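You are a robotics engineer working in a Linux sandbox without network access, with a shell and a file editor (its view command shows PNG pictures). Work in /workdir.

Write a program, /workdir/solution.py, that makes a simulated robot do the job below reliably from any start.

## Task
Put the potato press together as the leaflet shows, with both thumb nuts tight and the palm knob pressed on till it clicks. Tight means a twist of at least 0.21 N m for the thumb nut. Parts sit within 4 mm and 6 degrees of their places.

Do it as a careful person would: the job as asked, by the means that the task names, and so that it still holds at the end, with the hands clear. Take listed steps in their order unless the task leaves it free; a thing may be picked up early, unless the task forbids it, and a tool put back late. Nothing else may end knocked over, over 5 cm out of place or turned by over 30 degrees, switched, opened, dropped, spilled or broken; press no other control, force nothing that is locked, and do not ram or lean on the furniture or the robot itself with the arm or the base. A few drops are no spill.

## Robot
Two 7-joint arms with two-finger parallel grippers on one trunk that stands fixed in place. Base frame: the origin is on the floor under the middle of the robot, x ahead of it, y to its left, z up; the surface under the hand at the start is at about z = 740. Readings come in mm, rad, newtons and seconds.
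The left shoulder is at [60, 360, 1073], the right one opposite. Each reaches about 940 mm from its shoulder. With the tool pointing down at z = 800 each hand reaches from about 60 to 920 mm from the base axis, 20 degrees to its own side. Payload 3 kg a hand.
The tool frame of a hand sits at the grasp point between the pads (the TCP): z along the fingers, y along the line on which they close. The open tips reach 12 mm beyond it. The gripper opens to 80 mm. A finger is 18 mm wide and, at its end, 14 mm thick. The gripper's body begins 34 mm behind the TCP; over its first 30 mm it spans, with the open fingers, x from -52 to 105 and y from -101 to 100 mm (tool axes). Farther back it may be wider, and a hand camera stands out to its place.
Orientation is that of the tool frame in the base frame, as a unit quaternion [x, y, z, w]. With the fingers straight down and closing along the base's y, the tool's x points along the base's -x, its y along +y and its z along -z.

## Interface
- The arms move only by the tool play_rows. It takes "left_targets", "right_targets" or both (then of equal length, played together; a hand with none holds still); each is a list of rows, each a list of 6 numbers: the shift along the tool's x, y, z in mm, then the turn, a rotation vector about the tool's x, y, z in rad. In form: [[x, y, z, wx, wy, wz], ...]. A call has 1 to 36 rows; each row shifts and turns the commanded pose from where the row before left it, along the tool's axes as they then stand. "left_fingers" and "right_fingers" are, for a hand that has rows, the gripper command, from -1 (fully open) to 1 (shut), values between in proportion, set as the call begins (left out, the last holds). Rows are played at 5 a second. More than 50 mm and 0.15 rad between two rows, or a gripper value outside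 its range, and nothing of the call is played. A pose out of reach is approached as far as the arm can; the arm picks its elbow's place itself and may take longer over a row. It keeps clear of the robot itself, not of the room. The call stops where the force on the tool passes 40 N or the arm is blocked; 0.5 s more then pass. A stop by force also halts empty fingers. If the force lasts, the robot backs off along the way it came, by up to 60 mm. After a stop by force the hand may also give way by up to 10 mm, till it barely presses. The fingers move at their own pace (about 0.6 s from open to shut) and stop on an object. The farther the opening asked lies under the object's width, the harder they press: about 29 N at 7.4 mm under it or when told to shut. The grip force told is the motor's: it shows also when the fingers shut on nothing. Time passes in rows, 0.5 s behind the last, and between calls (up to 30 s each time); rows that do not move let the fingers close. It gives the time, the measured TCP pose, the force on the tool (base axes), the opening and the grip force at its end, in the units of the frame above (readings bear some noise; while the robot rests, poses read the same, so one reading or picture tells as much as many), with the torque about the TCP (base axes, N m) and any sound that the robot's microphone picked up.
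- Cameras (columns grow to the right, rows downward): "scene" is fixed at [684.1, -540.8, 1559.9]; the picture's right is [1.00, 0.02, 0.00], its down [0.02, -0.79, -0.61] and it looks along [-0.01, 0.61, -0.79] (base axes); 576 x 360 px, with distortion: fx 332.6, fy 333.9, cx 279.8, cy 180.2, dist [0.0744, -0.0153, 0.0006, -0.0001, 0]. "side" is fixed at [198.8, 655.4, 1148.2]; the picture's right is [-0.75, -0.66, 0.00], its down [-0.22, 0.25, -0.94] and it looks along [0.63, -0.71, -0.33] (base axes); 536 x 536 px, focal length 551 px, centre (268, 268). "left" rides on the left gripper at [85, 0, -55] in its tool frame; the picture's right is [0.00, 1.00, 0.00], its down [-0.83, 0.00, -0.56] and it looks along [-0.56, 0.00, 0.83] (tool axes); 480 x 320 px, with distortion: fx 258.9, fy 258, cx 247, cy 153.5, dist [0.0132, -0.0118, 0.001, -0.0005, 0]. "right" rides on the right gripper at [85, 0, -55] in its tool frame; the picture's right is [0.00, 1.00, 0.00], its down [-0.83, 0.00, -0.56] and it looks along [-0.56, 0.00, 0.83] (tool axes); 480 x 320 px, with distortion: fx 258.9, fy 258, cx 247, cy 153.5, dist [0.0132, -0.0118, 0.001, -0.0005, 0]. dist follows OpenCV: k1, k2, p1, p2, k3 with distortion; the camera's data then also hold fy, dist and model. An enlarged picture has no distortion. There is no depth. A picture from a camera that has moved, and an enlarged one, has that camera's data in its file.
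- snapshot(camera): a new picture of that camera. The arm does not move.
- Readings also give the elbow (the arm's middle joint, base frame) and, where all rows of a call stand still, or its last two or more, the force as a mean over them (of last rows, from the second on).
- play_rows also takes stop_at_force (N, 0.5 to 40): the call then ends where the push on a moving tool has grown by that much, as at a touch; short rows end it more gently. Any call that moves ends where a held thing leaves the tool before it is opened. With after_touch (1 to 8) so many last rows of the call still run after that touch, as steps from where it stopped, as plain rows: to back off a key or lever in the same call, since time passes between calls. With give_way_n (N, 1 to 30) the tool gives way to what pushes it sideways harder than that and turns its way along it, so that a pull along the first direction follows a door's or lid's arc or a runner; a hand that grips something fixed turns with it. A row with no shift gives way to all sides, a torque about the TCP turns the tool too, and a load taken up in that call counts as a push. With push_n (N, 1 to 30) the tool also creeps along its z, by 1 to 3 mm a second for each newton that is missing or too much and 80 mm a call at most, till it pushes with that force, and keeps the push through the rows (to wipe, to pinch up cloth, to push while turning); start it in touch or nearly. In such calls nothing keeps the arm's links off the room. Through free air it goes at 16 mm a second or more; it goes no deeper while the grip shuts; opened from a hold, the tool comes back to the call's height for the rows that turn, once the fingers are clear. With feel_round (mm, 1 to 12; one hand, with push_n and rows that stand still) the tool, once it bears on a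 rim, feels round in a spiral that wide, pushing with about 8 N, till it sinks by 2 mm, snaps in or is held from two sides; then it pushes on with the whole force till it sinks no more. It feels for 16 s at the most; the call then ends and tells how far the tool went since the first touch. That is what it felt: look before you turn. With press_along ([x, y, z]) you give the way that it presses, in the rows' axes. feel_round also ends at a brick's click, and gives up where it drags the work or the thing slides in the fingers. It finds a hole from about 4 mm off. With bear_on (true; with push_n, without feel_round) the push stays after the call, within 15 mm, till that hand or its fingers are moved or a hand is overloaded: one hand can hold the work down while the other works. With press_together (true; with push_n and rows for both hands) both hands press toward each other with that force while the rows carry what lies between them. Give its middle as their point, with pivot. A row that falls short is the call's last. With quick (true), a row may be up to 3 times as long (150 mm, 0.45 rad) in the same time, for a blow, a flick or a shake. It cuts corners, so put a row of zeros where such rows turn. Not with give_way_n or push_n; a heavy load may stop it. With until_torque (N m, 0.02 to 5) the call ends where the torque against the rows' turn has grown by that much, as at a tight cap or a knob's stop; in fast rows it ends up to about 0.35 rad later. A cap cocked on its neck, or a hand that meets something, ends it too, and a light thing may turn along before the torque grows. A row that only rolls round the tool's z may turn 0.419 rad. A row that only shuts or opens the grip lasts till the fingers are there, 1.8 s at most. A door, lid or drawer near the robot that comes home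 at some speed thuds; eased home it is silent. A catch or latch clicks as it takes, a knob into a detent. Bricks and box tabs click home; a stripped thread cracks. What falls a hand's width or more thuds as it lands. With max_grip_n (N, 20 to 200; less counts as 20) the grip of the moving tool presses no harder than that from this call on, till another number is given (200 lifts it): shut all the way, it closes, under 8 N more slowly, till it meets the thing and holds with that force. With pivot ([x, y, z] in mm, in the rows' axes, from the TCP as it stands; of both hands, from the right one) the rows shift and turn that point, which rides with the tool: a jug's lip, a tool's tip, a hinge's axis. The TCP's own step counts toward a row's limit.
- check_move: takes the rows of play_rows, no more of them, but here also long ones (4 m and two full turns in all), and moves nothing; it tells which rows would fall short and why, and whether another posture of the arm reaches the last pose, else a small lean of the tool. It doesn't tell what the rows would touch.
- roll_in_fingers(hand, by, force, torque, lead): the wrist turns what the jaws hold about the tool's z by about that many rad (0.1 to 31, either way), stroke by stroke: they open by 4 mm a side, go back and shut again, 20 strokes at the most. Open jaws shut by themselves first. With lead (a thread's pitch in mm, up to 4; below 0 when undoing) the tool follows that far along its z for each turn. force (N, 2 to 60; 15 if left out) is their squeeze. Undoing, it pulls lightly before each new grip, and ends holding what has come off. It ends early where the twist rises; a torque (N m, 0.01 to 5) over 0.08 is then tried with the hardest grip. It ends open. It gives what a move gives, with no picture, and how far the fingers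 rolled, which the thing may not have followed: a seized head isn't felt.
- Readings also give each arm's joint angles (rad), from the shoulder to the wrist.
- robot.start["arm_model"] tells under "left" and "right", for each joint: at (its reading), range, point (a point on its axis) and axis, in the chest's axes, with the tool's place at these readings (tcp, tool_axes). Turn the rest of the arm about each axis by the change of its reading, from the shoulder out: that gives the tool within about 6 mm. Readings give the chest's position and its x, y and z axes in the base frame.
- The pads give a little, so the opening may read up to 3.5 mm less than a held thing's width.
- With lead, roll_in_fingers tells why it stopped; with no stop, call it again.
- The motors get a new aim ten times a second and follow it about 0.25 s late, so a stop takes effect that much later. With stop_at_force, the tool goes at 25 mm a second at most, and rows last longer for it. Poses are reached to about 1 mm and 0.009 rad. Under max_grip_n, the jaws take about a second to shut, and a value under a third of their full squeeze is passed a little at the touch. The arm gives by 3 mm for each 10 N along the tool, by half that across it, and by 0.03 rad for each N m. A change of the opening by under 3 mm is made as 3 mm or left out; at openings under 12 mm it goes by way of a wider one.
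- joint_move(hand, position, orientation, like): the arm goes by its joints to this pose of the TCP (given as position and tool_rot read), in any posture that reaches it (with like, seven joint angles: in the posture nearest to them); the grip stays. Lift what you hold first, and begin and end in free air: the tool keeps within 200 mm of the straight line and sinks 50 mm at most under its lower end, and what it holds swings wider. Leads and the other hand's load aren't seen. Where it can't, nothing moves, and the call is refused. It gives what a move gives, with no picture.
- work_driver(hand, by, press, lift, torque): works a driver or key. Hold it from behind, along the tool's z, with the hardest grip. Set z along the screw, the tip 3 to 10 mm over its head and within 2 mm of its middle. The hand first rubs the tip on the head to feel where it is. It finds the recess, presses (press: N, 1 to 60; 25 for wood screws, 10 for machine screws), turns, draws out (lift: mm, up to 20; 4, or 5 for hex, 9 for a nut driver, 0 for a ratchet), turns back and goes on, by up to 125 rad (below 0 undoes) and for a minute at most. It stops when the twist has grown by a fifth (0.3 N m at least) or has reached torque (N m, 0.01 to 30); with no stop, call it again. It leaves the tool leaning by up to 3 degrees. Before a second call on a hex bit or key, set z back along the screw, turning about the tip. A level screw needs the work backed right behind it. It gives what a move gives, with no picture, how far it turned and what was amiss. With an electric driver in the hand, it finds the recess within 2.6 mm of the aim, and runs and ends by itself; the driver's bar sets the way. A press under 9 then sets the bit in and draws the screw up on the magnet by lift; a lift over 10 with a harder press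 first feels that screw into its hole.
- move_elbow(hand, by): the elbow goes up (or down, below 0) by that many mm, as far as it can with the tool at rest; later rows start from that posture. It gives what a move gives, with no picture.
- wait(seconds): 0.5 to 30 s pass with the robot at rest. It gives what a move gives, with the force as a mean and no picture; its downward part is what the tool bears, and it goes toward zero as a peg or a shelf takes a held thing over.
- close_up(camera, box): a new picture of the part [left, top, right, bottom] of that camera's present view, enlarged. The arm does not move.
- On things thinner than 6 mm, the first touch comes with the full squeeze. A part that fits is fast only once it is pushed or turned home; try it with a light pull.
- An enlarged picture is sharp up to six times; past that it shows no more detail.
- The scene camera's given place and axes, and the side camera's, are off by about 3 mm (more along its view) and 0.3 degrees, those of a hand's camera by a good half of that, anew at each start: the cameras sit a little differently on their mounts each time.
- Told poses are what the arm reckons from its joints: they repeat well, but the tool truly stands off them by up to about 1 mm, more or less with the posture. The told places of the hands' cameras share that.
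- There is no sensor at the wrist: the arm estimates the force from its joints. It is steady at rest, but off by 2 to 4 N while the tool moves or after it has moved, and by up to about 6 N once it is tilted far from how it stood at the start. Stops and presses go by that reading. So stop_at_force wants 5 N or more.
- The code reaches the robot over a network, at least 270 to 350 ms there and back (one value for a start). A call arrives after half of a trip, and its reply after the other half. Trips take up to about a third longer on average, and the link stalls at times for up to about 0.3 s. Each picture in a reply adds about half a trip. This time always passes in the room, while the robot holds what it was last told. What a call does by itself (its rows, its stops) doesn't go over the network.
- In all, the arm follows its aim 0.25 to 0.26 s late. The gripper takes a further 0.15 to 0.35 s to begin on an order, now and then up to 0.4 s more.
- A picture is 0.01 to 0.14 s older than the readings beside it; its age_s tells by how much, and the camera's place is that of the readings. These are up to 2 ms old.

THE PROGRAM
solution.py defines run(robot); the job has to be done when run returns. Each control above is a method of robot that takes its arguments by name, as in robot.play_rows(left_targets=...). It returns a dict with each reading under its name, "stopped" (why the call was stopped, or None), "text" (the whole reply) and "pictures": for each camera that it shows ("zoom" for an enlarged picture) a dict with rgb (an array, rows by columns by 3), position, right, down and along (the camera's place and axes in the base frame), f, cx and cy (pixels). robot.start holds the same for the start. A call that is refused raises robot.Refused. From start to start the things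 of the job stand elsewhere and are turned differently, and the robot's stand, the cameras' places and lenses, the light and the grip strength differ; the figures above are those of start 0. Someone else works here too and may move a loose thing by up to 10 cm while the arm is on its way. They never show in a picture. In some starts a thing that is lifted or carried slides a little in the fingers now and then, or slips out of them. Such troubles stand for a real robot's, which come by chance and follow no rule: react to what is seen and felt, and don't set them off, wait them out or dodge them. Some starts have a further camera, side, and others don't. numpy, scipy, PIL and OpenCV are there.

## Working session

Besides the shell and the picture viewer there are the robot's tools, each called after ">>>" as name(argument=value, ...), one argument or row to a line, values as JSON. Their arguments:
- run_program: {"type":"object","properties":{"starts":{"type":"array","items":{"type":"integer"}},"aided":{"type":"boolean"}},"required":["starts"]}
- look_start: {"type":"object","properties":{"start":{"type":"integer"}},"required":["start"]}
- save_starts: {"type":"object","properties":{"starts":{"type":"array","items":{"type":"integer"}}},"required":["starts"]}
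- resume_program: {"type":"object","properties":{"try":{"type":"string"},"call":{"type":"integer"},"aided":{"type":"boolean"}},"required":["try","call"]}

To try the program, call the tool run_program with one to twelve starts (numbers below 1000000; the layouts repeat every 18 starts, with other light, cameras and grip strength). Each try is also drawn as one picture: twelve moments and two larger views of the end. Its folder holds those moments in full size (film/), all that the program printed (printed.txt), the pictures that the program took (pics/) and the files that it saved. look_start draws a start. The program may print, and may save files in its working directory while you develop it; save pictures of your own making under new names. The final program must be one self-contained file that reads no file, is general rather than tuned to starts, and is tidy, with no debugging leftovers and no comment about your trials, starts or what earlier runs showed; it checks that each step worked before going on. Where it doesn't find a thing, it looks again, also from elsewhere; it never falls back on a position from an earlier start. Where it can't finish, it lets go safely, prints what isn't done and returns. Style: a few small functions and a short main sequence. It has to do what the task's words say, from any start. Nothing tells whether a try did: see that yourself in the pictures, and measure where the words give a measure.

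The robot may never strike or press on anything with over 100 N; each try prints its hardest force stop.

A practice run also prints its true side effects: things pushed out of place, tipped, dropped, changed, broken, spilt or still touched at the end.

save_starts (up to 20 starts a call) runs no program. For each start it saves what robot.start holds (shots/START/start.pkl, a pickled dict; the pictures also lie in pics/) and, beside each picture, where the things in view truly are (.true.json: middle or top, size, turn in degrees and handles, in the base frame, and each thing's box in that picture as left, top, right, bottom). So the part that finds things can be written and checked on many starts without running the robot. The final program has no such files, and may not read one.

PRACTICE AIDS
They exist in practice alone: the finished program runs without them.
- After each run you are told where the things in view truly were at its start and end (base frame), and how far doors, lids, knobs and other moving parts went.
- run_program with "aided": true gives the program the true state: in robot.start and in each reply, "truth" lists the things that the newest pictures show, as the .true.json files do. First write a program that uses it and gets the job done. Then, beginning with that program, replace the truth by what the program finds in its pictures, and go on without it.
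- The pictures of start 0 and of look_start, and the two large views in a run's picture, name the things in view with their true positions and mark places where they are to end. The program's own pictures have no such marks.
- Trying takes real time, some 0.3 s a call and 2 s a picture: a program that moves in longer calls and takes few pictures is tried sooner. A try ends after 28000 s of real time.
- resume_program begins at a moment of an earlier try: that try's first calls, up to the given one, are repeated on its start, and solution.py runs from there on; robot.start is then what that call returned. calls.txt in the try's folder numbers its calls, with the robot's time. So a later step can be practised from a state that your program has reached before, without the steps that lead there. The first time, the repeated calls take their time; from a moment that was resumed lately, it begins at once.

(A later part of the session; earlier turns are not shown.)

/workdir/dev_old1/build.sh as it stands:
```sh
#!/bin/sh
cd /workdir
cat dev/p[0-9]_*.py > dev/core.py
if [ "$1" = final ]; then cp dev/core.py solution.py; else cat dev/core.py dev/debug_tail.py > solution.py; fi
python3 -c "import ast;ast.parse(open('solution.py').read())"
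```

```bash
cd /workdir && head -c 29000 dev/p4_job.py
```

```text
# ---------------------------------------------------------------- planning

@dataclass(frozen=True)
class Step:
    """Where a part goes on the base: x along it, then heights of the part's foot."""
    shape: Shape
    x: float
    seat: float
    entry: float        # where it begins to go on
    let_go: float
    push: bool = False  # a tight fit
    tilt: float = 36    # how far the hand may lean


STEPS = (*(Step(SLEEVE, x, 16, 170, 100) for x in POSTS),
         Step(CUP, 0, 10, 16, 10),
         Step(CRADLE, 0, 58, 170, 58),
         Step(DISC, 0, 61, 74, 73),
         Step(TUBE, 0, 63, 70, 63),
         Step(PLUNGER, 0, 63, 123, 63, push=True),
         Step(BRIDGE, 0, 146, 178, 146),
         *(Step(NUT, x, 158, 170, 166, tilt=0) for x in POSTS),
         Step(RING, 0, 158, 178, 167),
         Step(KNOB, 0, 167, 178, 166, push=True, tilt=18))


@dataclass
class Plan:
    """How a hand takes a part from one pose to another; hold is the tool's pose in the part's frame."""
    cost: float
    arm: Arm = None
    hold: np.ndarray = None
    start: np.ndarray = None
    goal: np.ndarray = None
    bias: np.ndarray = None     # what the picture of the held part gets wrong


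def hold_by_top(shape, turn, tilt=0):
    height = shape.grip + 8.5 + (0 if shape is DISC else min(abs(tilt) / 7, 3))
    return up(height) @ spin(turn) @ lean(180 + tilt) @ up(-3.5)


def top_holds(shape, most):
    """Ways to hold an upright part, each with a cost for its tilt."""
    return [(hold_by_top(shape, turn, tilt), abs(tilt) / 8)
            for tilt, turn in product(range(-most, most + 1, 6), shape.grip_turns)]


def foot_holds(shape, at):
    """Ways to hold a tipped part that leave its top free for the other hand, each with a cost."""
    return [(up(shape.foot) @ spin(shape.grip_turns[0]) @ lean(180 - slope(at) + tilt) @ up(-6), abs(tilt) / 8)
            for tilt in range(-24, 7, 6)]


def gap(shape):
    return min(80, shape.width + 14)


def poised(thing, tool):
    """The tool's pose with the finger tips just over the part."""
    return at_height(tool, thing.points[:, 2].max() + 22)


def ceiling(hold):
    """The height of the tool at which a part held so is clear of the press."""
    return TABLE + 200 + max(hold[2, 3], 20)


def best_spin(arm, shape, at, hold, points, above=0):
    """The easiest way to take a part from this pose or bring it there: its cost and the part's pose."""
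    points = points[norm(points[:, :2] - at[:2, 3], axis=1) < 260]
    best = (np.inf, None)
    for turn in shape.spins:
        tool = up(above) @ at @ turn @ hold
        strain = max(arm.strain(tool), arm.strain(at_height(tool, ceiling(hold))))
        if strain < best[0] and tool[2, 2] < -0.6 and abs(tool[2, 1]) < 0.04:
            room = clearance(tool, gap(shape), points)
            if room > 2.5 and strain + 40 / room < best[0]:
                best = strain + 40 / room, at @ turn
    return best


def make_plan(arms, shape, holds, start, goal, points):
    """The cheapest plan; without a goal, the part goes back to where it came from."""
    plans = [Plan(np.inf)]
    for arm, (hold, cost) in product(arms, holds):
        there, first = best_spin(arm, shape, start, hold, points)
        if there < np.inf:
            here, last = (0, first) if goal is None else best_spin(arm, shape, goal, hold, points, 4)
            plans.append(Plan(cost + there + here, arm, hold, first, last))
    return min(plans, key=lambda plan: plan.cost)


def free_spots(shape, points):
    """Places on the table between the arms, the roomiest first."""
    tree, spots = cKDTree(points[:, :2]), []
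    for x, y in product(range(540, 701, 20), range(-200, 241, 20)):
        spot = pose((x, y, TABLE)) @ spin(90)
        room = tree.query(apply(spot, skin(shape.solids))[:, :2])[0].min()
        if room > 12:
            spots.append((min(room, 60) - abs(y) / 8, spot))
    return [spot for _, spot in sorted(spots, key=lambda s: -s[0])[:25]]


# ---------------------------------------------------------------- what stands where

class Bench:
    """The two arms, and what their cameras have found on the table."""

    def __init__(self, robot):
        self.arms = [Arm(robot, "right"), Arm(robot, "left")]
        self.base = None
        self.fitted = []
        self.loose = []     # all else that has been found

    def others(self, thing=None):
        return [t for t in (self.base, *self.fitted, *self.loose) if t is not thing]

    def obstacles(self, thing):
        """Points on the other things, and in the room beneath them."""
        points = np.concatenate([t.points for t in self.others(thing)])
        above = points[points[:, 2] > TABLE + 45] - (0, 0, TABLE)
        return np.concatenate([points, *(above * (1, 1, share) + (0, 0, TABLE) for share in (0.25, 0.5, 0.75))])

    def missing(self):
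        shapes = [LEAFLET] + [step.shape for step in STEPS]
        for thing in self.fitted + self.loose:
            if thing.shape is not REST:
                shapes.remove(thing.shape)
        return shapes

    def place(self, step, height):
        return self.base.pose @ pose((step.x, 0, height))

    def take_turn(self, arm):
        """Sends the other arm out of the way, and lets this one unwind if its elbow has swung out."""
        for each in self.arms:
            if (abs(each.read("joint angles")[2]) > 0.5 or slope(each.aim) < 120 if each is arm
                    else norm(each.aim[:3, 3] - each.home[:3, 3]) > 20):
                each.park()

    def set_base(self, at):
        self.base.pose = at
        for thing in self.fitted:
            thing.pose = at @ thing.seat

    def find_base(self, views):
        if self.base and support(BASE, self.base.pose, views, self.fitted) > 0.45:
            return
        found = find([BASE], views, [], 0.35)
        if not found:
            raise Setback("the base is not to be seen")
        self.base = self.base or found[0]
        self.set_base(min((found[0].pose @ turn for turn in BASE.spins), key=lambda at: norm(at - self.base.pose)))

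    def calibrate(self, arm, views):
        """Finds how the hand's camera sits on its mount, from pictures of the base."""
        views += [arm.look_from(arm.overlook(self.base.pose[:3, 3], turn)) for turn in (-80, 0, 80)]
        at = locate(BASE, self.base.pose, views[-3:], (5, 5, 0, 0, 0.02), ON_TABLE)[0]
        at, lens = fit(BASE, at, views, ON_TABLE, lens=True, reaches=(8, 6, 4, 3, 2, 2, 1.5))
        print('lens', arm.side, lens[:3, 3].round(2), (turn_of(lens) * 1e3).round(1), at[:3, 3].round(2), heading(at).round(2), support(BASE, at, views).round(2))  # dbg
        arm.lens, arm.calibrated = arm.lens @ lens, True
        self.set_base(at)

    def survey(self, turn, leave_out=None):
        """Looks the table over with both hands, notes what stands where, and returns the pictures."""
        views = []
        for arm in self.arms:
            self.take_turn(arm)
            own = [arm.look_from(pose((x, y * arm.sign, TABLE + 270)) @ spin(turn) @ DOWN)
                   for x, y in ((540, 360), (720, 360), (720, 120), (540, 120))]
            if not arm.calibrated:
                self.find_base(own)
                self.calibrate(arm, own)
            views += own
        self.find_base(views)
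        self.loose = [t for t in self.loose if t.shape is REST
                      or support(t.shape, t.pose, views, self.others(t)) > t.shape.plain - 0.15]
        for late, least in (((leave_out, DISC, RING, PLUNGER), 0.6), ((leave_out,), 0.4)):
            self.note(find([shape for shape in self.missing() if shape not in late], views, self.others(), least))
        print('survey', ' '.join(f"{t.shape.name.split()[-1]} {t.pose[:2, 3].round()} {getattr(t, 'score', 0):.2f}" for t in self.loose))  # dbg
        _keep('survey', views)  # dbg
        return views

    def note(self, things):
        self.loose += things + [Thing(REST, up(-REST.face) @ t.pose) for t in things
                                if t.shape is DISC and abs(t.pose[2, 3] - TABLE - REST.face) < 2]

    def close_views(self, points, arm=None):
        """Yields a growing list of enlarged pictures of the points, each from another side."""
        arm = arm or self.arms[int(points[:, 1].mean() > 0)]
        self.take_turn(arm)
        views = []
        for turn in (0, 70, -70):
            views.append(arm.look_from(arm.overlook(points.mean(0), turn), np.r_[points - 8, points + 8]))
            yield views

    def examine(self, shape, at):
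        """Looks closely at where a part seems to lie, and notes it, the right way round, if it is there."""
        *_, views = self.close_views(Thing(shape, at).points)
        ways = [at, end_over_end(shape, at)] if on_side(at) or 180 in shape.falls else [at]
        finds = [locate(shape, way, views, (6, 6, 0, 0, 0.1), ON_TABLE, self.others()) for way in ways]
        at, score = max(finds, key=lambda entry: evidence(shape, entry[0], views, self.others()))
        print('   examine', [(a[:3, 3].round().tolist(), round(slope(a)), round(float(s), 2), round(evidence(shape, a, views, self.others()))) for a, s in finds], _true(self, Thing(shape, at)))  # dbg
        if score > shape.plain:
            self.note([Thing(shape, at)])
        return score > shape.plain

    def look_on_base(self, step):
        """Notes the step's part if it is somewhere on the way into its place."""
        ends = [Thing(step.shape, self.place(step, height)).points for height in (step.seat, step.entry)]
        *_, views = self.close_views(np.concatenate(ends))
        at, score = locate(step.shape, self.place(step, (step.seat + step.entry) / 2), views,
                           (1.5, 1.5, (step.entry - step.seat) / 2 + 4, 0, 0), (1, 1, 3, 0.01, 0.01, 0.01),
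                           self.others())
        print('   on base', (inv(self.base.pose) @ at)[:3, 3].round(1), score.round(2), _true(self, Thing(step.shape, at)))  # dbg
        if score > step.shape.plain:
            self.loose.append(Thing(step.shape, at, inv(self.base.pose) @ at))
        return score > step.shape.plain

    def look_for(self, step, views, near):
        """Looks for a part that has been moved or has fallen, beginning near where it last was."""
        shape = step.shape
        if any(self.examine(shape, t.pose) for t in find([shape], views, self.others(), shape.plain - 0.1)):
            return
        if norm(near[:2] - self.place(step, 0)[:2, 3]) < 50 and self.look_on_base(step):
            return
        spots = [pose((x, y, TABLE)) for x, y in product(range(520, 961, 80), range(-400, 401, 80))]
        spots += [self.base.pose @ pose((x, y, BASE.face)) for x, y in product((-60, 0, 60), (-25, 25))]
        spots.sort(key=lambda spot: norm(spot[:2, 3] - near[:2]))
        any(self.examine(shape, at) for at in islice(hunt(shape, spots, views, self.others()), 6))

    def look_at_base(self, arm, step):
        """Measures the base anew with the camera that measured the load."""
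        spots = [(step.x + i, j, z) for i in (-9, 9) for j in (-9, 9) for z in (135, 180)]
        if step.x == 0 and step.entry < 178:
            spots = [(i, j, z) for i in (-75, 75) for j in (-30, 30) for z in (15, 170)]
        views = [arm.look(), arm.look(apply(self.base.pose, spots))]
        at, score = locate(BASE, self.base.pose, views, (2, 2, 0, 0, 0), (1.5, 1.5, 0.5, 0.002, 0.002, 0.01),
                           self.others(self.base))
        print('   base', at[:3, 3].round(2), heading(at).round(2), slope(at).round(2), score.round(2))  # dbg
        if score < 0.3:
            raise Setback("the base is not where it was")
        self.set_base(at)

    def seated(self, thing, step, arm):
        """Whether the pictures show the part in its place."""
        thing.pose = self.place(step, step.seat)
        for views in self.close_views(thing.points, arm):
            at, score = locate(thing.shape, thing.pose, views, (1.5, 1.5, 8, 0, 0), (1, 1, 3, 0.03, 0.03, 0.01),
                               self.others(thing))
            off = inv(thing.pose) @ at
            print('   check', off[:3, 3].round(1), slope(off).round(1), score.round(2), _true(self, thing))  # dbg
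            if score > thing.shape.plain - 0.1 and norm(off[:3, 3]) < 3 and slope(off) < 4:
                return True
        return False


# ---------------------------------------------------------------- the job

class Job(Bench):
    def __init__(self, robot):
        super().__init__(robot)
        self.robot = robot
        self.thing = None   # the part being worked on
        self.load = None    # its plan, while it hangs in a hand

    def plan(self, start, step):
        shape = step.shape
        return make_plan(self.arms, shape, top_holds(shape, step.tilt), start, self.place(step, step.let_go),
                         self.obstacles(self.thing))

    def pick(self, plan):
        thing, arm = self.thing, plan.arm
        if not arm:
            raise Setback(f"no hand can take the {thing.shape.name}")
        shape, others = thing.shape, self.others(thing)
        print('   pick', arm.side, (plan.start @ plan.hold)[:3, 3].round(1), heading(plan.start @ plan.hold).round(), 'tilt', np.degrees(np.arcsin((plan.start @ plan.hold)[2, 0])).round(), 'cost', round(plan.cost, 1))  # dbg
        self.take_turn(arm)
        view = arm.look_from(poised(thing, plan.start @ plan.hold), np.r_[thing.points - 6, thing.points + 6])
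        at, score = locate(shape, plan.start, [view], (9, 9, 0, 0, 0.05), ON_TABLE, others)
        print('   seen', (at[:3, 3] - plan.start[:3, 3]).round(2), score.round(2), np.round(arm.read('joint angles'), 1))  # dbg
        if score < shape.plain - 0.1:
            raise Setback(f"the {shape.name} is not where it was")
        thing.pose = plan.start = at
        arm.go(poised(thing, at @ plan.hold), opening=gap(shape), rest=2)
        arm.move(at @ plan.hold, stop_at_force=8)
        if arm.tool[2, 3] > (at @ plan.hold)[2, 3] + 4:
            raise Setback(f"the fingers met something over the {shape.name}")
        arm.fingers(max(0, shape.width - shape.squeeze))
        self.study_grip(plan)

    def study_grip(self, plan):
        """Measures how the part sits in the fingers while it still stands level."""
        shape, grip = self.thing.shape, inv(plan.arm.tool) @ plan.start
        grip[1, 3] = 0
        plan.hold = inv(grip)
        view = self.show_load(plan)
        at, score = locate(shape, view.tool @ grip, [view], (2, 2, 0, 0, 0), (2, 2, 0.2, 1e-4, 1e-4, 0.02))
        plan.hold = inv(at) @ view.tool
        plan.bias = inv(measure_load(shape, at, view)[0]) @ at
        print('   grip', plan.arm.opening, plan.arm.read('finger_force'), (inv(view.tool @ grip) @ at)[:3, 3].round(2), score.round(2), 'bias', plan.bias[:3, 3].round(1), np.degrees(turn_of(plan.bias)).round(1))  # dbg
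        if score < 0.25:
            raise Setback(f"the {shape.name} is badly gripped")

    def show_load(self, plan):
        thing = self.thing
        thing.pose = plan.arm.tool @ inv(plan.hold)
        if not plan.arm.holds(thing.shape):
            raise Setback(f"the {thing.shape.name} is not in the hand")
        return plan.arm.look(np.r_[thing.points - 3, thing.points + 3])

    def look_at_load(self, plan):
        """Checks that the part is in the hand, and measures how it has moved there since it was gripped."""
        thing, view = self.thing, self.show_load(plan)
        expected = view.tool @ inv(plan.hold)
        at, score = measure_load(thing.shape, expected, view)
        thing.pose = at @ plan.bias
        moved = inv(expected) @ thing.pose  # dbg
        print('   held', moved[:3, 3].round(2), np.degrees(turn_of(moved)).round(1), score.round(2), plan.arm.opening, _true(self, thing))  # dbg
        if score < 0.25:
            raise Setback(f"the {thing.shape.name} has shifted in the hand")
        plan.hold = inv(thing.pose) @ view.tool

    def carry(self, plan, goal):
        arm, shape, points = plan.arm, self.thing.shape, self.obstacles(self.thing)
        tree, body = cKDTree(points), apply(inv(plan.hold), skin(shape.solids))

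        def room(tool):
            load = apply(tool, body)
            nearest = tree.query(load, distance_upper_bound=20)[0].min()
            return min(clearance(tool, shape.width, points), nearest, load[:, 2].min() - TABLE - 10)

        self.load = plan
        _inject(self, plan, goal, room)  # dbg
        if slope(arm.aim) < 120:
            arm.swing(pose((540, 160 * arm.sign, HIGH)) @ DOWN)
        arm.carry(goal, room, ceiling(plan.hold))

    def put_down(self, plan, at):
        self.carry(plan, up(20) @ at @ plan.hold)
        plan.arm.move(up(-3) @ at @ plan.hold, stop_at_force=6)
        plan.arm.fingers(gap(self.thing.shape))
        self.thing.pose, self.load = at, None
        plan.arm.rise()

    def bring_nearer(self, step):
        """Moves the part to where a hand can take it on to its place."""
        thing, points = self.thing, self.obstacles(self.thing)
        plans = (make_plan(self.arms, step.shape, top_holds(step.shape, 48), thing.pose, spot, points)
                 for spot in free_spots(step.shape, points) if self.plan(spot, step).arm)
        plan = next((plan for plan in plans if plan.arm), Plan(np.inf))
        self.pick(plan)
        self.put_down(plan, plan.goal)

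    def hand_over(self, plan, turn):
        """Passes the part from the hand at its foot to the other one; returns that hand's plan."""
        shape, giver = self.thing.shape, plan.arm
        taker, hold = self.arms[giver.sign < 0], hold_by_top(shape, turn)
        self.load = plan
        giver.go(at_height(giver.aim, ceiling(plan.hold)))
        meeting = pose((580, 0, HIGH)) @ spin(-90 * giver.sign) @ lean(90) @ spin(-shape.grip_turns[0])
        giver.swing(meeting @ plan.hold)
        self.look_at_load(plan)
        tool = self.thing.pose @ hold
        taker.swing(tool @ up(shape.grip - shape.height - 40))
        taker.go(tool @ up(shape.grip - shape.height - 10), opening=gap(shape), rest=2)
        taker.go(tool, stop_at_force=8)
        taker.fingers(0)
        print('   taken', taker.opening, taker.read('wrist_force'), giver.read('wrist_force'), _true(self, self.thing))  # dbg
        if not taker.holds(shape):
            raise Setback(f"the {taker.side} hand did not get the {shape.name}")
        giver.fingers(gap(shape))
        return Plan(0, taker, hold)

    def turn_over(self):
        """Rights the tipped part: one hand lifts it by its foot, the other takes its top and stands it up."""
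        thing, shape, points = self.thing, self.thing.shape, self.obstacles(self.thing)
        starts = [thing.pose] + [end_over_end(shape, thing.pose)] * (shape in (SLEEVE, TUBE))
        plan = min((make_plan(self.arms, shape, foot_holds(shape, at), at, None, points) for at in starts),
                   key=lambda plan: plan.cost)
        self.pick(plan)
        giver = plan.arm
        plan = self.hand_over(plan, shape.grip_turns[0] + (180 if on_side(plan.start) else 10 + 90 * giver.sign))
        places = (best_spin(plan.arm, shape, spot, plan.hold, points)[1] for spot in free_spots(shape, points))
        plan.start = next((at for at in places if at is not None), pose((540, 160 * plan.arm.sign, TABLE)))
        self.load = plan
        giver.go(giver.aim @ up(-70))
        giver.park()
        self.put_down(plan, plan.start)
        self.loose.remove(thing)
        if not self.examine(shape, thing.pose) or slope(self.loose[-1].pose) > 45:
            raise Setback(f"the {shape.name} did not stay upright")
        self.thing = self.loose[-1]

    def tool_for(self, plan, step, height):
        """The tool's pose with the held part over its place, the foot at this height."""
        turn = heading(plan.goal) - heading(self.base.pose)
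        return self.place(step, height) @ spin(turn if step.shape.round else 180 * round(turn / 180)) @ plan.hold

    def line_up(self, plan, step):
        """Brings the held part to just over its place, by pictures of both."""
        height = max(step.entry + 25, 190 - plan.hold[2, 3])
        self.carry(plan, self.tool_for(plan, step, height) @ pose((0, 0 if step.shape.round else 35, 0)))
        self.look_at_load(plan)
        self.look_at_base(plan.arm, step)
        plan.arm.go(self.tool_for(plan, step, height))
        plan.arm.hover(self.tool_for(plan, step, step.entry + 4))

    def lower(self, plan, step, feel):
        """Lowers the part into its place; tells whether it went in."""
        arm, deep = plan.arm, self.tool_for(plan, step, step.let_go + 3)[2, 3]
        goal = self.tool_for(plan, step, step.let_go - (30 if step.push else 1.5))
        for force in (28, 34) if step.push else (8, 14):
            if arm.tool[2, 3] > goal[2, 3]:
                arm.move(goal, stop_at_force=force)
            print('   down', apply(inv(self.base.pose), (arm.tool @ inv(plan.hold))[:3, 3]).round(1), arm.read('wrist_force'), _extra(arm.reply))  # dbg
            if arm.tool[2, 3] < deep and (step.shape is not KNOB or arm.reply.get("heard")):
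                break
        if feel and arm.tool[2, 3] > deep:
            arm.press(15, feel_round=4)
            print('   feel', apply(inv(self.base.pose), (arm.tool @ inv(plan.hold))[:3, 3]).round(1), arm.read('wrist_force'), _extra(arm.reply))  # dbg
        return arm.tool[2, 3] < deep

    def tighten(self, plan, step):
        """Screws the nut down, then turns it with the hardest grip until the twist shows that it is tight."""
        arm, seat = plan.arm, self.tool_for(plan, step, step.seat)[:3, 3]
        for _ in range(5):
            arm.reply = self.robot.roll_in_fingers(hand=arm.side, by=25, force=15, torque=0.25, lead=1.25)
            print('   roll', (arm.tool[:3, 3] - seat).round(1), arm.read('ft_torque'), arm.opening, _extra(arm.reply))  # dbg
            if arm.reply["stopped"] or arm.tool[2, 3] < seat[2] + 1:
                arm.roll(arm.sign * arm.read("joint angles")[6] - 0.9, opening=gap(NUT))
                arm.go(pose(seat - arm.aim[:3, 3]) @ arm.aim)
                arm.fingers(0)
                if not arm.holds(NUT):
                    break
                stopped = arm.roll(1.2, 0.1, until_torque=0.26)
                print('   wrench', arm.read('ft_torque'), arm.opening, arm.read('finger_force'), arm.read('joint angles')[6], _extra(arm.reply))  # dbg
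                if stopped:
                    arm.roll(0.6, 0.1)
                    print('   more', arm.read('ft_torque'), arm.opening, _extra(arm.reply))  # dbg
                    return
        raise Setback("the thumb nut does not get tight")

    def mount(self, plan, step):
        """Takes the part and puts it on; one that is on already is only pressed or turned home."""
        self.pick(plan)
        for attempt in range(3):
            if attempt or self.thing.seat is None:
                self.line_up(plan, step)
            if self.lower(plan, step, attempt > 0):
                break
        else:
            raise Setback(f"the {step.shape.name} does not go on")
        self.thing.pose, self.load = self.place(step, step.seat), None
        if step.shape is NUT:
            self.tighten(plan, step)
        plan.arm.fingers(min(80, step.shape.width + 10))
        print('   let go', _extra(plan.arm.reply))  # dbg
        plan.arm.rise()

    def choose(self, step):
        """Decides which part to work on, and how; first come those that are half on or tipped."""
        options = []
        for self.thing in [t for t in self.loose if t.shape is step.shape]:
            if self.thing.seat is not None:
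                return make_plan(self.arms, step.shape, top_holds(step.shape, step.tilt), self.thing.pose, None,
                                 self.obstacles(self.thing))
            if slope(self.thing.pose) > 45:
                self.turn_over()
            options.append((self.plan(self.thing.pose, step), self.thing))
        if not options:
            raise Setback(f"the {step.shape.name} is not to be seen")
        plan, self.thing = min(options, key=lambda option: option[0].cost)
        if not plan.arm:
            self.bring_nearer(step)
            plan = self.plan(self.thing.pose, step)
        return plan

    def fit_part(self, step):
        plan, thing = self.choose(step), self.thing
        if thing.seat is None or thing.seat[2, 3] > step.seat + 2.5 or step.push or step.shape is NUT:
            self.mount(plan, step)
        if not self.seated(thing, step, plan.arm):
            raise Setback(f"the {step.shape.name} is not in its place")
        thing.seat = pose((step.x, 0, step.seat))
        self.loose.remove(thing)
        self.fitted.append(thing)
        self.thing = None

    def let_go(self):
        """Puts back a part that still hangs in a hand, opens both hands and lifts them clear."""
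        plan, troubles = self.load, (Setback, self.robot.Refused)
        if plan:
            self.thing.pose = plan.arm.tool @ inv(plan.hold)
            with suppress(*troubles):
                if plan.arm.holds(self.thing.shape):
                    self.put_down(plan, plan.start)
        for arm in self.arms:
            with suppress(*troubles):
                if self.load and arm is plan.arm and arm.holds(self.thing.shape):
                    arm.move(at_height(arm.aim, TABLE), stop_at_force=6)
                arm.aim = arm.tool
                arm.fingers(arm.opening + 14)
                arm.rise()
        self.load = None

    def look_again(self, step, turn):
        """Forgets the part that gave trouble, and finds it anew."""
        near = self.thing.pose[:3, 3] if self.thing else np.array([700, 0, TABLE])
        self.loose = [t for t in self.loose if t is not self.thing]
        views = self.survey(turn, leave_out=step.shape)
        if step.shape in self.missing():
            self.look_for(step, views, near)

    def do(self, step):
        """Fits the step's part, with new looks and tries after setbacks; tells whether it is on."""
        for attempt, turn in enumerate((0, 0, 35, -35, 0, 35)):
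            try:
                if attempt:
                    self.look_again(step, turn)
                elif not self.base:
                    self.survey(turn)
                self.fit_part(step)
                return True
            except (Setback, self.robot.Refused) as trouble:
                print(trouble)
                _trouble(self)  # dbg
                self.let_go()
        return False


def run(robot):
    job = Job(robot)
    _resume(job)  # dbg
    for step in STEPS[len(job.fitted):]:
        _mark(job, step)  # dbg
        if not job.do(step):
            break
    with suppress(Setback, robot.Refused):
        job.take_turn(None)
    left = [step.shape.name for step in STEPS[len(job.fitted):]]
    print(f"Not fitted: {', '.join(left)}." if left else "The potato press is put together.")
```

```bash
cd /workdir && tail -c +29001 dev/p4_job.py; cat dev/debug_tail.py; cat dev/build.sh dev/last.sh
```

```text
# ---- development only
import pickle as _pickle, traceback as _tb, base64 as _b64
_LOG, _KEPT, _STATES, _NOW = [], [], [], {'time': 0, 'truth': None, 'calls': 0}
_Q = []
_fit0, _run0 = fit, run
_SH = {s.name: s for s in list(globals().values()) if isinstance(s, Shape)}
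def _pack(views): return [(v.picture, v.camera, v.tool, v.opening) for v in views]
def fit(shape, at, views, spread, others=(), **kw):
    out = _fit0(shape, at, views, spread, others, **kw)
    if len(views) < 4:
        _LOG.append(dict(shape=shape.name, start=at, at=out[0], spread=spread, others=[(t.shape.name, t.pose) for t in others], views=_pack(views), time=_NOW['time']))
    return out
def _keep(tag, views): _KEPT.append((tag, _NOW['time'], _pack(views), _NOW['truth']))
def _extra(reply):
    return {k: (v[:70] if isinstance(v, str) else v) for k, v in reply.items() if v and k not in ('text', 'truth', 'pictures') and not k.startswith(('chest', 'left_', 'right_', 'left j', 'right j', 'stopped in'))}
def _true(job, thing):
    ts = [t for t in _NOW['truth'] or () if t['name'] == thing.shape.name]
    if not ts: return f"#{len(_LOG) - 1}"
    mid = thing.points.mean(0)
    t = min(ts, key=lambda t: norm(mid - t['centre']))
    return f"#{len(_LOG) - 1} true {(np.array(t['centre'][:2]) - thing.pose[:2, 3]).round().tolist()} z {t['foot_top_z'][0] - thing.pose[2, 3]:.0f} tilt {t['tilt']}"
def _trouble(job):
    print('   !! at', _NOW, ) if 0 else print('   !! at', _NOW['time'], 'call', _NOW['calls'], [(a.side, a.tool[:3, 3].round().tolist(), a.opening, _extra(a.reply)) for a in job.arms])
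    job.robot.wait(seconds=1)
    job.robot.snapshot(camera='scene')
    print('   !! truth', [(t['name'].split()[-1], t['centre'], t['tilt']) for t in _NOW['truth'] or () if 'rack' not in t['name']])
def _mark(job, step):
    print(step.shape.name, step.x, 'time', _NOW['time'], 'call', _NOW['calls'])
    if job.base:
        _STATES.append(dict(calls=_NOW['calls'], base=job.base.pose, fitted=[(t.shape.name, t.pose, t.seat) for t in job.fitted], loose=[(t.shape.name, t.pose) for t in job.loose],
                            arms=[(a.lens, a.aim, a.mount, {**a.wide, 'rgb': a.wide['rgb'].shape}) for a in job.arms]))
def _resume(job):
    if globals().get('_STATE'):
        s = _pickle.loads(_b64.b64decode(_STATE))
        _NOW['calls'] = s['calls']
        job.base = Thing(BASE, s['base'])
        job.fitted = [Thing(_SH[n], p, q) for n, p, q in s['fitted']]
        job.loose = [Thing(_SH[n], p) for n, p in s['loose']]
        for a, (lens, aim, mount, wide) in zip(job.arms, s['arms']):
            a.lens, a.aim, a.mount, a.wide, a.calibrated = lens, aim, mount, {**wide, 'rgb': np.zeros(wide['rgb'], np.uint8)}, True
_DROPS = {}
def _inject(job, plan, goal, room):
    """Development only: lets the part fall part-way along a carry."""
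    spec = _DROPS.get(job.thing.shape.name)
    if not spec: return
    share, height, tilt = spec.pop(0)
    arm = plan.arm
    mid = arm.line(arm.aim, goal, 10); mid = mid[int(share * (len(mid) - 1))]
    z = TABLE + height + plan.hold[2, 3]
    while room(at_height(mid, z)) < 15: z += 10
    mid = at_height(mid, z) @ lean(tilt)
    arm.carry(mid, room, ceiling(plan.hold))
    arm.fingers(80)
    print('   INJECTED drop at', mid[:3, 3].round())
    raise Setback('injected')
class _Spy:
    def __init__(self, robot): self._r = robot
    def __getattr__(self, name):
        f = getattr(self._r, name)
        if name in ('start', 'Refused'): return f
        def call(**kw):
            r = f(**kw)
            _NOW['calls'] += 1
            if "left_joint angles" in r: _Q.append((name, _NOW["calls"], r["time"], r["left_position"], r["right_position"], r["left_joint angles"], r["right_joint angles"]))
            _NOW['time'] = r.get('time', _NOW['time'])
            if r.get('pictures') and 'truth' in r: _NOW['truth'] = r['truth']
            if r.get('heard'): print('   HEARD', r['heard'], 'time', _NOW['time'], 'call', _NOW['calls'])
            return r
        return call
def run(robot):
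    try:
        _run0(_Spy(robot))
    except Exception:
        _tb.print_exc()
    _pickle.dump(_LOG, open('fits.pkl', 'wb')); _pickle.dump(_KEPT, open('kept.pkl', 'wb')); _pickle.dump(_STATES, open('states.pkl', 'wb'))
    _pickle.dump(_Q, open("q.pkl", "wb"))
    print(' ' * 3000)
#!/bin/sh
# build.sh [final | resume RUNDIR STEPINDEX]
cd /workdir
cat dev/p[0-9]_*.py | grep -v '# dbg$' > dev/core.py
if [ "$1" = final ]; then cp dev/core.py solution.py; else cat dev/p[0-9]_*.py dev/debug_tail.py > solution.py; fi
if [ "$1" = resume ]; then python3 - "$2" "$3" <<'PY'
import sys,pickle,base64
S=pickle.load(open(f'/workdir/runs/{sys.argv[1]}/states.pkl','rb'))
s=next(s for s in S if len(s['fitted'])==int(sys.argv[2]))
open('/workdir/solution.py','a').write(f"\n_STATE = {base64.b64encode(pickle.dumps(s))!r}\n")
print('resume at call',s['calls'])
PY
fi
python3 -c "import ast;ast.parse(open('solution.py').read())"
#!/bin/sh
# print the log of the newest run (or of the run given)
d=${1:-$(ls -d /workdir/runs/* | tail -1)}
cut -c1-${W:-330} $d/printed.txt | grep -v '^ *$'
```

```bash
cd /workdir && dev/build.sh && du -sh runs && df -h . | tail -1
```

```text
1.6G	runs
/dev/vda        252G  3.0G   79G   4% /
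```

>>> run_program(
  starts=[37,45,47,50,36,46,49,38],
  aided=true,
)

```text
start 37: the program ran to its end; ended at 1288 s after 434 calls; force stops 0; side effects: none; picture: runs/019_start37/film.png
truly, at the start (base frame, mm): press base middle [755.0, -21.0, 825.0], turned -91.0 degrees; mash cup middle [569.0, 308.0, 759.0], turned -147.0 degrees; spacer sleeve middle [745.0, 125.0, 761.0], turned 110.0 degrees; spacer sleeve middle [648.0, 314.0, 761.0], turned 87.0 degrees; hopper cradle middle [612.0, -2.0, 746.0], turned -88.0 degrees; ricing disc middle [625.0, 163.0, 761.0], turned -126.0 degrees; hopper tube middle [769.0, 227.0, 770.0], turned 149.0 degrees; press plunger middle [525.0, -69.0, 797.0], turned 82.0 degrees; bridge bar middle [566.0, -239.0, 746.0], turned -142.0 degrees; buffer ring middle [837.0, -299.0, 744.0], turned 155.0 degrees; thumb nut middle [705.0, -162.0, 747.0], turned 43.0 degrees; thumb nut middle [691.0, -251.0, 747.0], turned -152.0 degrees; palm knob middle [778.0, -240.0, 752.0], turned 86.0 degrees; rack rod middle [695.0, 413.0, 762.0], turned 0.0 degrees; rack rod middle [695.0, 446.0, 762.0], turned 0.0 degrees; disc rest middle [625.0, 163.0, 750.0], turned -126.0 degrees
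truly, at the end (base frame, mm): press base middle [755.0, -21.0, 825.0], turned -91.0 degrees; mash cup middle [755.0, -21.0, 769.0], turned 162.0 degrees; spacer sleeve middle [756.0, 49.0, 777.0], turned 128.0 degrees; spacer sleeve middle [754.0, -91.0, 777.0], turned 70.0 degrees; hopper cradle middle [754.0, -22.0, 804.0], turned -91.0 degrees; ricing disc middle [754.0, -22.0, 802.0], turned -143.0 degrees; hopper tube middle [753.0, -22.0, 833.0], turned 112.0 degrees; press plunger middle [753.0, -22.0, 861.0], turned 75.0 degrees; bridge bar middle [754.0, -20.0, 892.0], turned -91.0 degrees; buffer ring middle [755.0, -21.0, 902.0], turned 178.0 degrees; thumb nut middle [756.0, 49.0, 905.0], turned 36.0 degrees; thumb nut middle [753.0, -91.0, 905.0], turned -156.0 degrees; palm knob middle [754.0, -21.0, 921.0], turned 100.0 degrees; rack rod middle [695.0, 413.0, 762.0], turned 0.0 degrees; rack rod middle [695.0, 446.0, 762.0], turned 0.0 degrees; rack rod middle [695.0, 479.0, 762.0], turned 0.0 degrees

start 45: the program ran to its end; ended at 1224 s after 440 calls; force stops 0; side effects: none; picture: runs/019_start45/film.png
truly, at the start (base frame, mm): press base middle [721.0, -20.0, 825.0], turned -85.0 degrees; mash cup middle [729.0, 153.0, 759.0], turned -72.0 degrees; spacer sleeve middle [854.0, 277.0, 761.0], turned -160.0 degrees; spacer sleeve middle [510.0, 234.0, 761.0], turned -104.0 degrees; hopper cradle middle [568.0, 4.0, 746.0], turned 98.0 degrees; ricing disc middle [673.0, 253.0, 761.0], turned -95.0 degrees; hopper tube middle [761.0, 321.0, 770.0], turned 77.0 degrees; press plunger middle [590.0, 225.0, 797.0], turned -26.0 degrees; bridge bar middle [558.0, -279.0, 746.0], turned 100.0 degrees; buffer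 ring middle [802.0, -207.0, 744.0], turned 103.0 degrees; thumb nut middle [757.0, -264.0, 747.0], turned -97.0 degrees; thumb nut middle [681.0, -280.0, 747.0], turned 23.0 degrees; palm knob middle [569.0, -132.0, 752.0], turned -135.0 degrees; disc rest middle [673.0, 253.0, 750.0], turned -95.0 degrees; rack rod middle [695.0, 413.0, 762.0], turned 0.0 degrees; rack rod middle [695.0, 446.0, 762.0], turned 0.0 degrees
truly, at the end (base frame, mm): press base middle [721.0, -20.0, 825.0], turned -85.0 degrees; mash cup middle [722.0, -19.0, 769.0], turned -59.0 degrees; spacer sleeve middle [715.0, 50.0, 777.0], turned -159.0 degrees; spacer sleeve middle [728.0, -89.0, 777.0], turned -94.0 degrees; hopper cradle middle [721.0, -20.0, 804.0], turned 95.0 degrees; ricing disc middle [663.0, 205.0, 746.0], turned -98.0 degrees; hopper tube middle [761.0, 321.0, 770.0], turned 77.0 degrees; press plunger middle [590.0, 225.0, 797.0], turned -26.0 degrees; bridge bar middle [558.0, -279.0, 746.0], turned 100.0 degrees; buffer ring middle [802.0, -207.0, 744.0], turned 103.0 degrees; thumb nut middle [757.0, -264.0, 747.0], turned -97.0 degrees; thumb nut middle [681.0, -280.0, 747.0], turned 23.0 degrees; palm knob middle [569.0, -132.0, 752.0], turned -135.0 degrees; rack rod middle [695.0, 413.0, 762.0], turned 0.0 degrees; rack rod middle [695.0, 446.0, 762.0], turned 0.0 degrees; rack rod middle [695.0, 479.0, 762.0], turned 0.0 degrees

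start 47: the program ran to its end; ended at 1698 s after 557 calls; force stops 0; side effects: none; picture: runs/019_start47/film.png
truly, at the start (base frame, mm): press base middle [751.0, 29.0, 825.0], turned -93.0 degrees; mash cup middle [693.0, 205.0, 759.0], turned 57.0 degrees; spacer sleeve middle [569.0, 259.0, 761.0], turned -127.0 degrees; spacer sleeve middle [605.0, 119.0, 761.0], turned 171.0 degrees; hopper cradle middle [629.0, -14.0, 746.0], turned 92.0 degrees; ricing disc middle [571.0, 188.0, 761.0], turned -77.0 degrees; hopper tube middle [766.0, 320.0, 770.0], turned 5.0 degrees; press plunger middle [593.0, 348.0, 797.0], turned 156.0 degrees; bridge bar middle [551.0, 30.0, 746.0], turned -90.0 degrees; buffer ring middle [769.0, -280.0, 744.0], turned 22.0 degrees; thumb nut middle [699.0, -154.0, 747.0], turned 163.0 degrees; thumb nut middle [530.0, -99.0, 747.0], turned -157.0 degrees; palm knob middle [633.0, -233.0, 752.0], turned -26.0 degrees; disc rest middle [571.0, 188.0, 750.0], turned -77.0 degrees; rack rod middle [695.0, 463.0, 762.0], turned 0.0 degrees; rack rod middle [695.0, 496.0, 762.0], turned 0.0 degrees
truly, at the end (base frame, mm): press base middle [751.0, 29.0, 825.0], turned -93.0 degrees; mash cup middle [751.0, 29.0, 769.0], turned 64.0 degrees; spacer sleeve middle [754.0, 100.0, 777.0], turned -100.0 degrees; spacer sleeve middle [747.0, -41.0, 777.0], turned 148.0 degrees; hopper cradle middle [751.0, 29.0, 804.0], turned 88.0 degrees; ricing disc middle [750.0, 30.0, 802.0], turned -85.0 degrees; hopper tube middle [750.0, 30.0, 833.0], turned -39.0 degrees; press plunger middle [750.0, 30.0, 861.0], turned 132.0 degrees; bridge bar middle [751.0, 30.0, 892.0], turned -93.0 degrees; buffer ring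 middle [748.0, 27.0, 916.0], turned 28.0 degrees; thumb nut middle [754.0, 99.0, 905.0], turned 160.0 degrees; thumb nut middle [747.0, -41.0, 905.0], turned 177.0 degrees; palm knob middle [633.0, -233.0, 752.0], turned -26.0 degrees; rack rod middle [695.0, 463.0, 762.0], turned 0.0 degrees; rack rod middle [695.0, 496.0, 762.0], turned 0.0 degrees; disc rest middle [571.0, 188.0, 750.0], turned -77.0 degrees

start 50: the program ran to its end; ended at 1010 s after 324 calls; force stops 0; side effects: none; picture: runs/019_start50/film.png
truly, at the start (base frame, mm): press base middle [765.0, -5.0, 825.0], turned -89.0 degrees; mash cup middle [853.0, 247.0, 759.0], turned 4.0 degrees; spacer sleeve middle [607.0, 98.0, 761.0], turned -118.0 degrees; spacer sleeve middle [558.0, 177.0, 761.0], turned -150.0 degrees; hopper cradle middle [644.0, -22.0, 746.0], turned -92.0 degrees; ricing disc middle [665.0, 248.0, 761.0], turned -86.0 degrees; hopper tube middle [663.0, 329.0, 770.0], turned -100.0 degrees; press plunger middle [709.0, 147.0, 797.0], turned -125.0 degrees; bridge bar middle [554.0, -1.0, 746.0], turned 85.0 degrees; buffer ring middle [764.0, -352.0, 744.0], turned -135.0 degrees; thumb nut middle [521.0, -191.0, 747.0], turned -30.0 degrees; thumb nut middle [731.0, -270.0, 747.0], turned 69.0 degrees; palm knob middle [667.0, -234.0, 752.0], turned 120.0 degrees; disc rest middle [665.0, 248.0, 750.0], turned -86.0 degrees; rack rod middle [695.0, 413.0, 762.0], turned 0.0 degrees; rack rod middle [695.0, 446.0, 762.0], turned 0.0 degrees
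truly, at the end (base frame, mm): press base middle [765.0, -5.0, 825.0], turned -89.0 degrees; mash cup middle [764.0, -5.0, 769.0], turned -39.0 degrees; spacer sleeve middle [763.0, 64.0, 777.0], turned -156.0 degrees; spacer sleeve middle [766.0, -75.0, 777.0], turned 172.0 degrees; hopper cradle middle [764.0, -5.0, 804.0], turned -89.0 degrees; ricing disc middle [764.0, -4.0, 802.0], turned 150.0 degrees; hopper tube middle [763.0, -5.0, 833.0], turned -140.0 degrees; press plunger middle [763.0, -6.0, 861.0], turned -144.0 degrees; bridge bar middle [764.0, -5.0, 892.0], turned 91.0 degrees; buffer ring middle [763.0, -5.0, 902.0], turned -108.0 degrees; thumb nut middle [766.0, -75.0, 905.0], turned -49.0 degrees; thumb nut middle [763.0, 65.0, 905.0], turned 111.0 degrees; palm knob middle [763.0, -5.0, 921.0], turned 137.0 degrees; rack rod middle [695.0, 413.0, 762.0], turned 0.0 degrees; rack rod middle [695.0, 446.0, 762.0], turned 0.0 degrees; rack rod middle [695.0, 479.0, 762.0], turned 0.0 degrees

start 36: the program ran to its end; ended at 1185 s after 394 calls; force stops 0; side effects: none; picture: runs/019_start36/film.png
truly, at the start (base frame, mm): press base middle [756.0, -17.0, 825.0], turned -93.0 degrees; mash cup middle [918.0, 254.0, 759.0], turned 116.0 degrees; spacer sleeve middle [826.0, 310.0, 761.0], turned -58.0 degrees; spacer sleeve middle [778.0, 251.0, 761.0], turned -17.0 degrees; hopper cradle middle [640.0, -5.0, 746.0], turned -92.0 degrees; ricing disc middle [679.0, 180.0, 761.0], turned -100.0 degrees; hopper tube middle [734.0, 335.0, 770.0], turned 166.0 degrees; press plunger middle [558.0, 280.0, 797.0], turned -28.0 degrees; bridge bar middle [539.0, 81.0, 746.0], turned -70.0 degrees; buffer ring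 middle [764.0, -192.0, 744.0], turned 172.0 degrees; thumb nut middle [555.0, -126.0, 747.0], turned 96.0 degrees; thumb nut middle [589.0, -263.0, 747.0], turned 53.0 degrees; palm knob middle [683.0, -296.0, 752.0], turned -140.0 degrees; disc rest middle [679.0, 180.0, 750.0], turned -100.0 degrees; rack rod middle [695.0, 413.0, 762.0], turned 0.0 degrees; rack rod middle [695.0, 446.0, 762.0], turned 0.0 degrees
truly, at the end (base frame, mm): press base middle [756.0, -17.0, 825.0], turned -93.0 degrees; mash cup middle [756.0, -17.0, 769.0], turned 109.0 degrees; spacer sleeve middle [759.0, 53.0, 777.0], turned -75.0 degrees; spacer sleeve middle [753.0, -87.0, 777.0], turned -110.0 degrees; hopper cradle middle [757.0, -17.0, 804.0], turned -92.0 degrees; ricing disc middle [757.0, -17.0, 802.0], turned -112.0 degrees; hopper tube middle [756.0, -18.0, 833.0], turned 118.0 degrees; press plunger middle [756.0, -18.0, 861.0], turned -50.0 degrees; bridge bar middle [757.0, -17.0, 892.0], turned -93.0 degrees; buffer ring middle [757.0, -17.0, 902.0], turned 172.0 degrees; thumb nut middle [753.0, -87.0, 905.0], turned 75.0 degrees; thumb nut middle [759.0, 53.0, 905.0], turned 70.0 degrees; palm knob middle [756.0, -18.0, 921.0], turned -128.0 degrees; rack rod middle [695.0, 413.0, 762.0], turned 0.0 degrees; rack rod middle [695.0, 446.0, 762.0], turned 0.0 degrees; rack rod middle [695.0, 479.0, 762.0], turned 0.0 degrees

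start 46: the program ran to its end; ended at 537 s after 215 calls; force stops 0; side effects: none; picture: runs/019_start46/film.png
truly, at the start (base frame, mm): press base middle [760.0, -7.0, 825.0], turned -95.0 degrees; mash cup middle [684.0, 145.0, 759.0], turned 6.0 degrees; spacer sleeve middle [660.0, -62.0, 761.0], turned -79.0 degrees; spacer sleeve middle [833.0, 308.0, 761.0], turned -176.0 degrees; hopper cradle middle [581.0, 9.0, 746.0], turned 98.0 degrees; ricing disc middle [697.0, 231.0, 761.0], turned -94.0 degrees; hopper tube middle [742.0, 337.0, 770.0], turned 138.0 degrees; press plunger middle [581.0, 167.0, 797.0], turned 54.0 degrees; bridge bar middle [573.0, -203.0, 746.0], turned -175.0 degrees; buffer ring middle [641.0, -138.0, 744.0], turned 64.0 degrees; thumb nut middle [571.0, -295.0, 747.0], turned -97.0 degrees; thumb nut middle [910.0, -315.0, 747.0], turned -102.0 degrees; palm knob middle [733.0, -272.0, 752.0], turned 176.0 degrees; disc rest middle [697.0, 231.0, 750.0], turned -94.0 degrees; rack rod middle [695.0, 413.0, 762.0], turned 0.0 degrees; rack rod middle [695.0, 446.0, 762.0], turned 0.0 degrees
truly, at the end (base frame, mm): press base middle [760.0, -7.0, 825.0], turned -95.0 degrees; mash cup middle [684.0, 145.0, 759.0], turned 6.0 degrees; spacer sleeve middle [754.0, -77.0, 777.0], turned -43.0 degrees; spacer sleeve middle [805.0, 234.0, 751.0], turned -78.0 degrees; hopper cradle middle [581.0, 9.0, 746.0], turned 98.0 degrees; ricing disc middle [697.0, 231.0, 761.0], turned -94.0 degrees; hopper tube middle [742.0, 337.0, 770.0], turned 138.0 degrees; press plunger middle [581.0, 167.0, 797.0], turned 54.0 degrees; bridge bar middle [573.0, -203.0, 746.0], turned -175.0 degrees; buffer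 ring middle [641.0, -138.0, 744.0], turned 64.0 degrees; thumb nut middle [571.0, -295.0, 747.0], turned -97.0 degrees; thumb nut middle [910.0, -315.0, 747.0], turned -102.0 degrees; palm knob middle [733.0, -272.0, 752.0], turned 176.0 degrees; rack rod middle [695.0, 413.0, 762.0], turned 0.0 degrees; rack rod middle [695.0, 446.0, 762.0], turned 0.0 degrees; rack rod middle [695.0, 479.0, 762.0], turned 0.0 degrees

start 49: the program ran to its end; ended at 1074 s after 347 calls; force stops 0; side effects: none; picture: runs/019_start49/film.png
truly, at the start (base frame, mm): press base middle [767.0, -14.0, 825.0], turned -91.0 degrees; mash cup middle [746.0, 147.0, 759.0], turned 8.0 degrees; spacer sleeve middle [612.0, 364.0, 761.0], turned 134.0 degrees; spacer sleeve middle [635.0, 312.0, 761.0], turned 4.0 degrees; hopper cradle middle [633.0, -95.0, 746.0], turned -90.0 degrees; ricing disc middle [644.0, 244.0, 761.0], turned -98.0 degrees; hopper tube middle [805.0, 297.0, 770.0], turned -159.0 degrees; press plunger middle [639.0, 104.0, 797.0], turned 133.0 degrees; bridge bar middle [540.0, 88.0, 746.0], turned -102.0 degrees; buffer ring middle [552.0, -73.0, 744.0], turned 128.0 degrees; thumb nut middle [713.0, -249.0, 747.0], turned -140.0 degrees; thumb nut middle [656.0, -253.0, 747.0], turned 19.0 degrees; palm knob middle [552.0, -269.0, 752.0], turned 16.0 degrees; disc rest middle [644.0, 244.0, 750.0], turned -98.0 degrees; rack rod middle [695.0, 413.0, 762.0], turned 0.0 degrees; rack rod middle [695.0, 446.0, 762.0], turned 0.0 degrees
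truly, at the end (base frame, mm): press base middle [767.0, -14.0, 825.0], turned -91.0 degrees; mash cup middle [767.0, -14.0, 769.0], turned -33.0 degrees; spacer sleeve middle [766.0, -84.0, 777.0], turned 138.0 degrees; spacer sleeve middle [768.0, 56.0, 777.0], turned 29.0 degrees; hopper cradle middle [766.0, -14.0, 804.0], turned -91.0 degrees; ricing disc middle [767.0, -14.0, 802.0], turned -132.0 degrees; hopper tube middle [766.0, -14.0, 833.0], turned 155.0 degrees; press plunger middle [765.0, -14.0, 861.0], turned 124.0 degrees; bridge bar middle [767.0, -14.0, 892.0], turned -91.0 degrees; buffer ring middle [766.0, -14.0, 902.0], turned 122.0 degrees; thumb nut middle [766.0, -84.0, 905.0], turned -146.0 degrees; thumb nut middle [768.0, 56.0, 905.0], turned 35.0 degrees; palm knob middle [766.0, -14.0, 921.0], turned 32.0 degrees; rack rod middle [695.0, 413.0, 762.0], turned 0.0 degrees; rack rod middle [695.0, 446.0, 762.0], turned 0.0 degrees; rack rod middle [695.0, 479.0, 762.0], turned 0.0 degrees

start 38: the program ran to its end; ended at 1132 s after 352 calls; force stops 0; side effects: none; picture: runs/019_start38/film.png
truly, at the start (base frame, mm): press base middle [764.0, -66.0, 825.0], turned -93.0 degrees; mash cup middle [704.0, 145.0, 759.0], turned -137.0 degrees; spacer sleeve middle [555.0, 169.0, 761.0], turned 85.0 degrees; spacer sleeve middle [590.0, 337.0, 761.0], turned -8.0 degrees; hopper cradle middle [643.0, -5.0, 746.0], turned -84.0 degrees; ricing disc middle [636.0, 274.0, 761.0], turned -89.0 degrees; hopper tube middle [775.0, 275.0, 770.0], turned -105.0 degrees; press plunger middle [865.0, 259.0, 797.0], turned -65.0 degrees; bridge bar middle [555.0, -97.0, 746.0], turned -92.0 degrees; buffer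 ring middle [633.0, -225.0, 744.0], turned 39.0 degrees; thumb nut middle [620.0, -318.0, 747.0], turned -5.0 degrees; thumb nut middle [702.0, -214.0, 747.0], turned -65.0 degrees; palm knob middle [733.0, -304.0, 752.0], turned 96.0 degrees; disc rest middle [636.0, 274.0, 750.0], turned -89.0 degrees; rack rod middle [695.0, 413.0, 762.0], turned 0.0 degrees; rack rod middle [695.0, 446.0, 762.0], turned 0.0 degrees
truly, at the end (base frame, mm): press base middle [764.0, -66.0, 825.0], turned -93.0 degrees; mash cup middle [765.0, -67.0, 769.0], turned -130.0 degrees; spacer sleeve middle [761.0, -136.0, 777.0], turned 54.0 degrees; spacer sleeve middle [768.0, 4.0, 777.0], turned -27.0 degrees; hopper cradle middle [764.0, -66.0, 804.0], turned 87.0 degrees; ricing disc middle [764.0, -65.0, 802.0], turned -132.0 degrees; hopper tube middle [764.0, -66.0, 833.0], turned -148.0 degrees; press plunger middle [765.0, -67.0, 861.0], turned -92.0 degrees; bridge bar middle [765.0, -66.0, 892.0], turned -93.0 degrees; buffer ring middle [765.0, -66.0, 902.0], turned 44.0 degrees; thumb nut middle [761.0, -136.0, 905.0], turned -147.0 degrees; thumb nut middle [768.0, 4.0, 905.0], turned -64.0 degrees; palm knob middle [765.0, -67.0, 920.0], turned 113.0 degrees; rack rod middle [695.0, 413.0, 762.0], turned 0.0 degrees; rack rod middle [695.0, 446.0, 762.0], turned 0.0 degrees; disc rest middle [636.0, 274.0, 750.0], turned -89.0 degrees
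```

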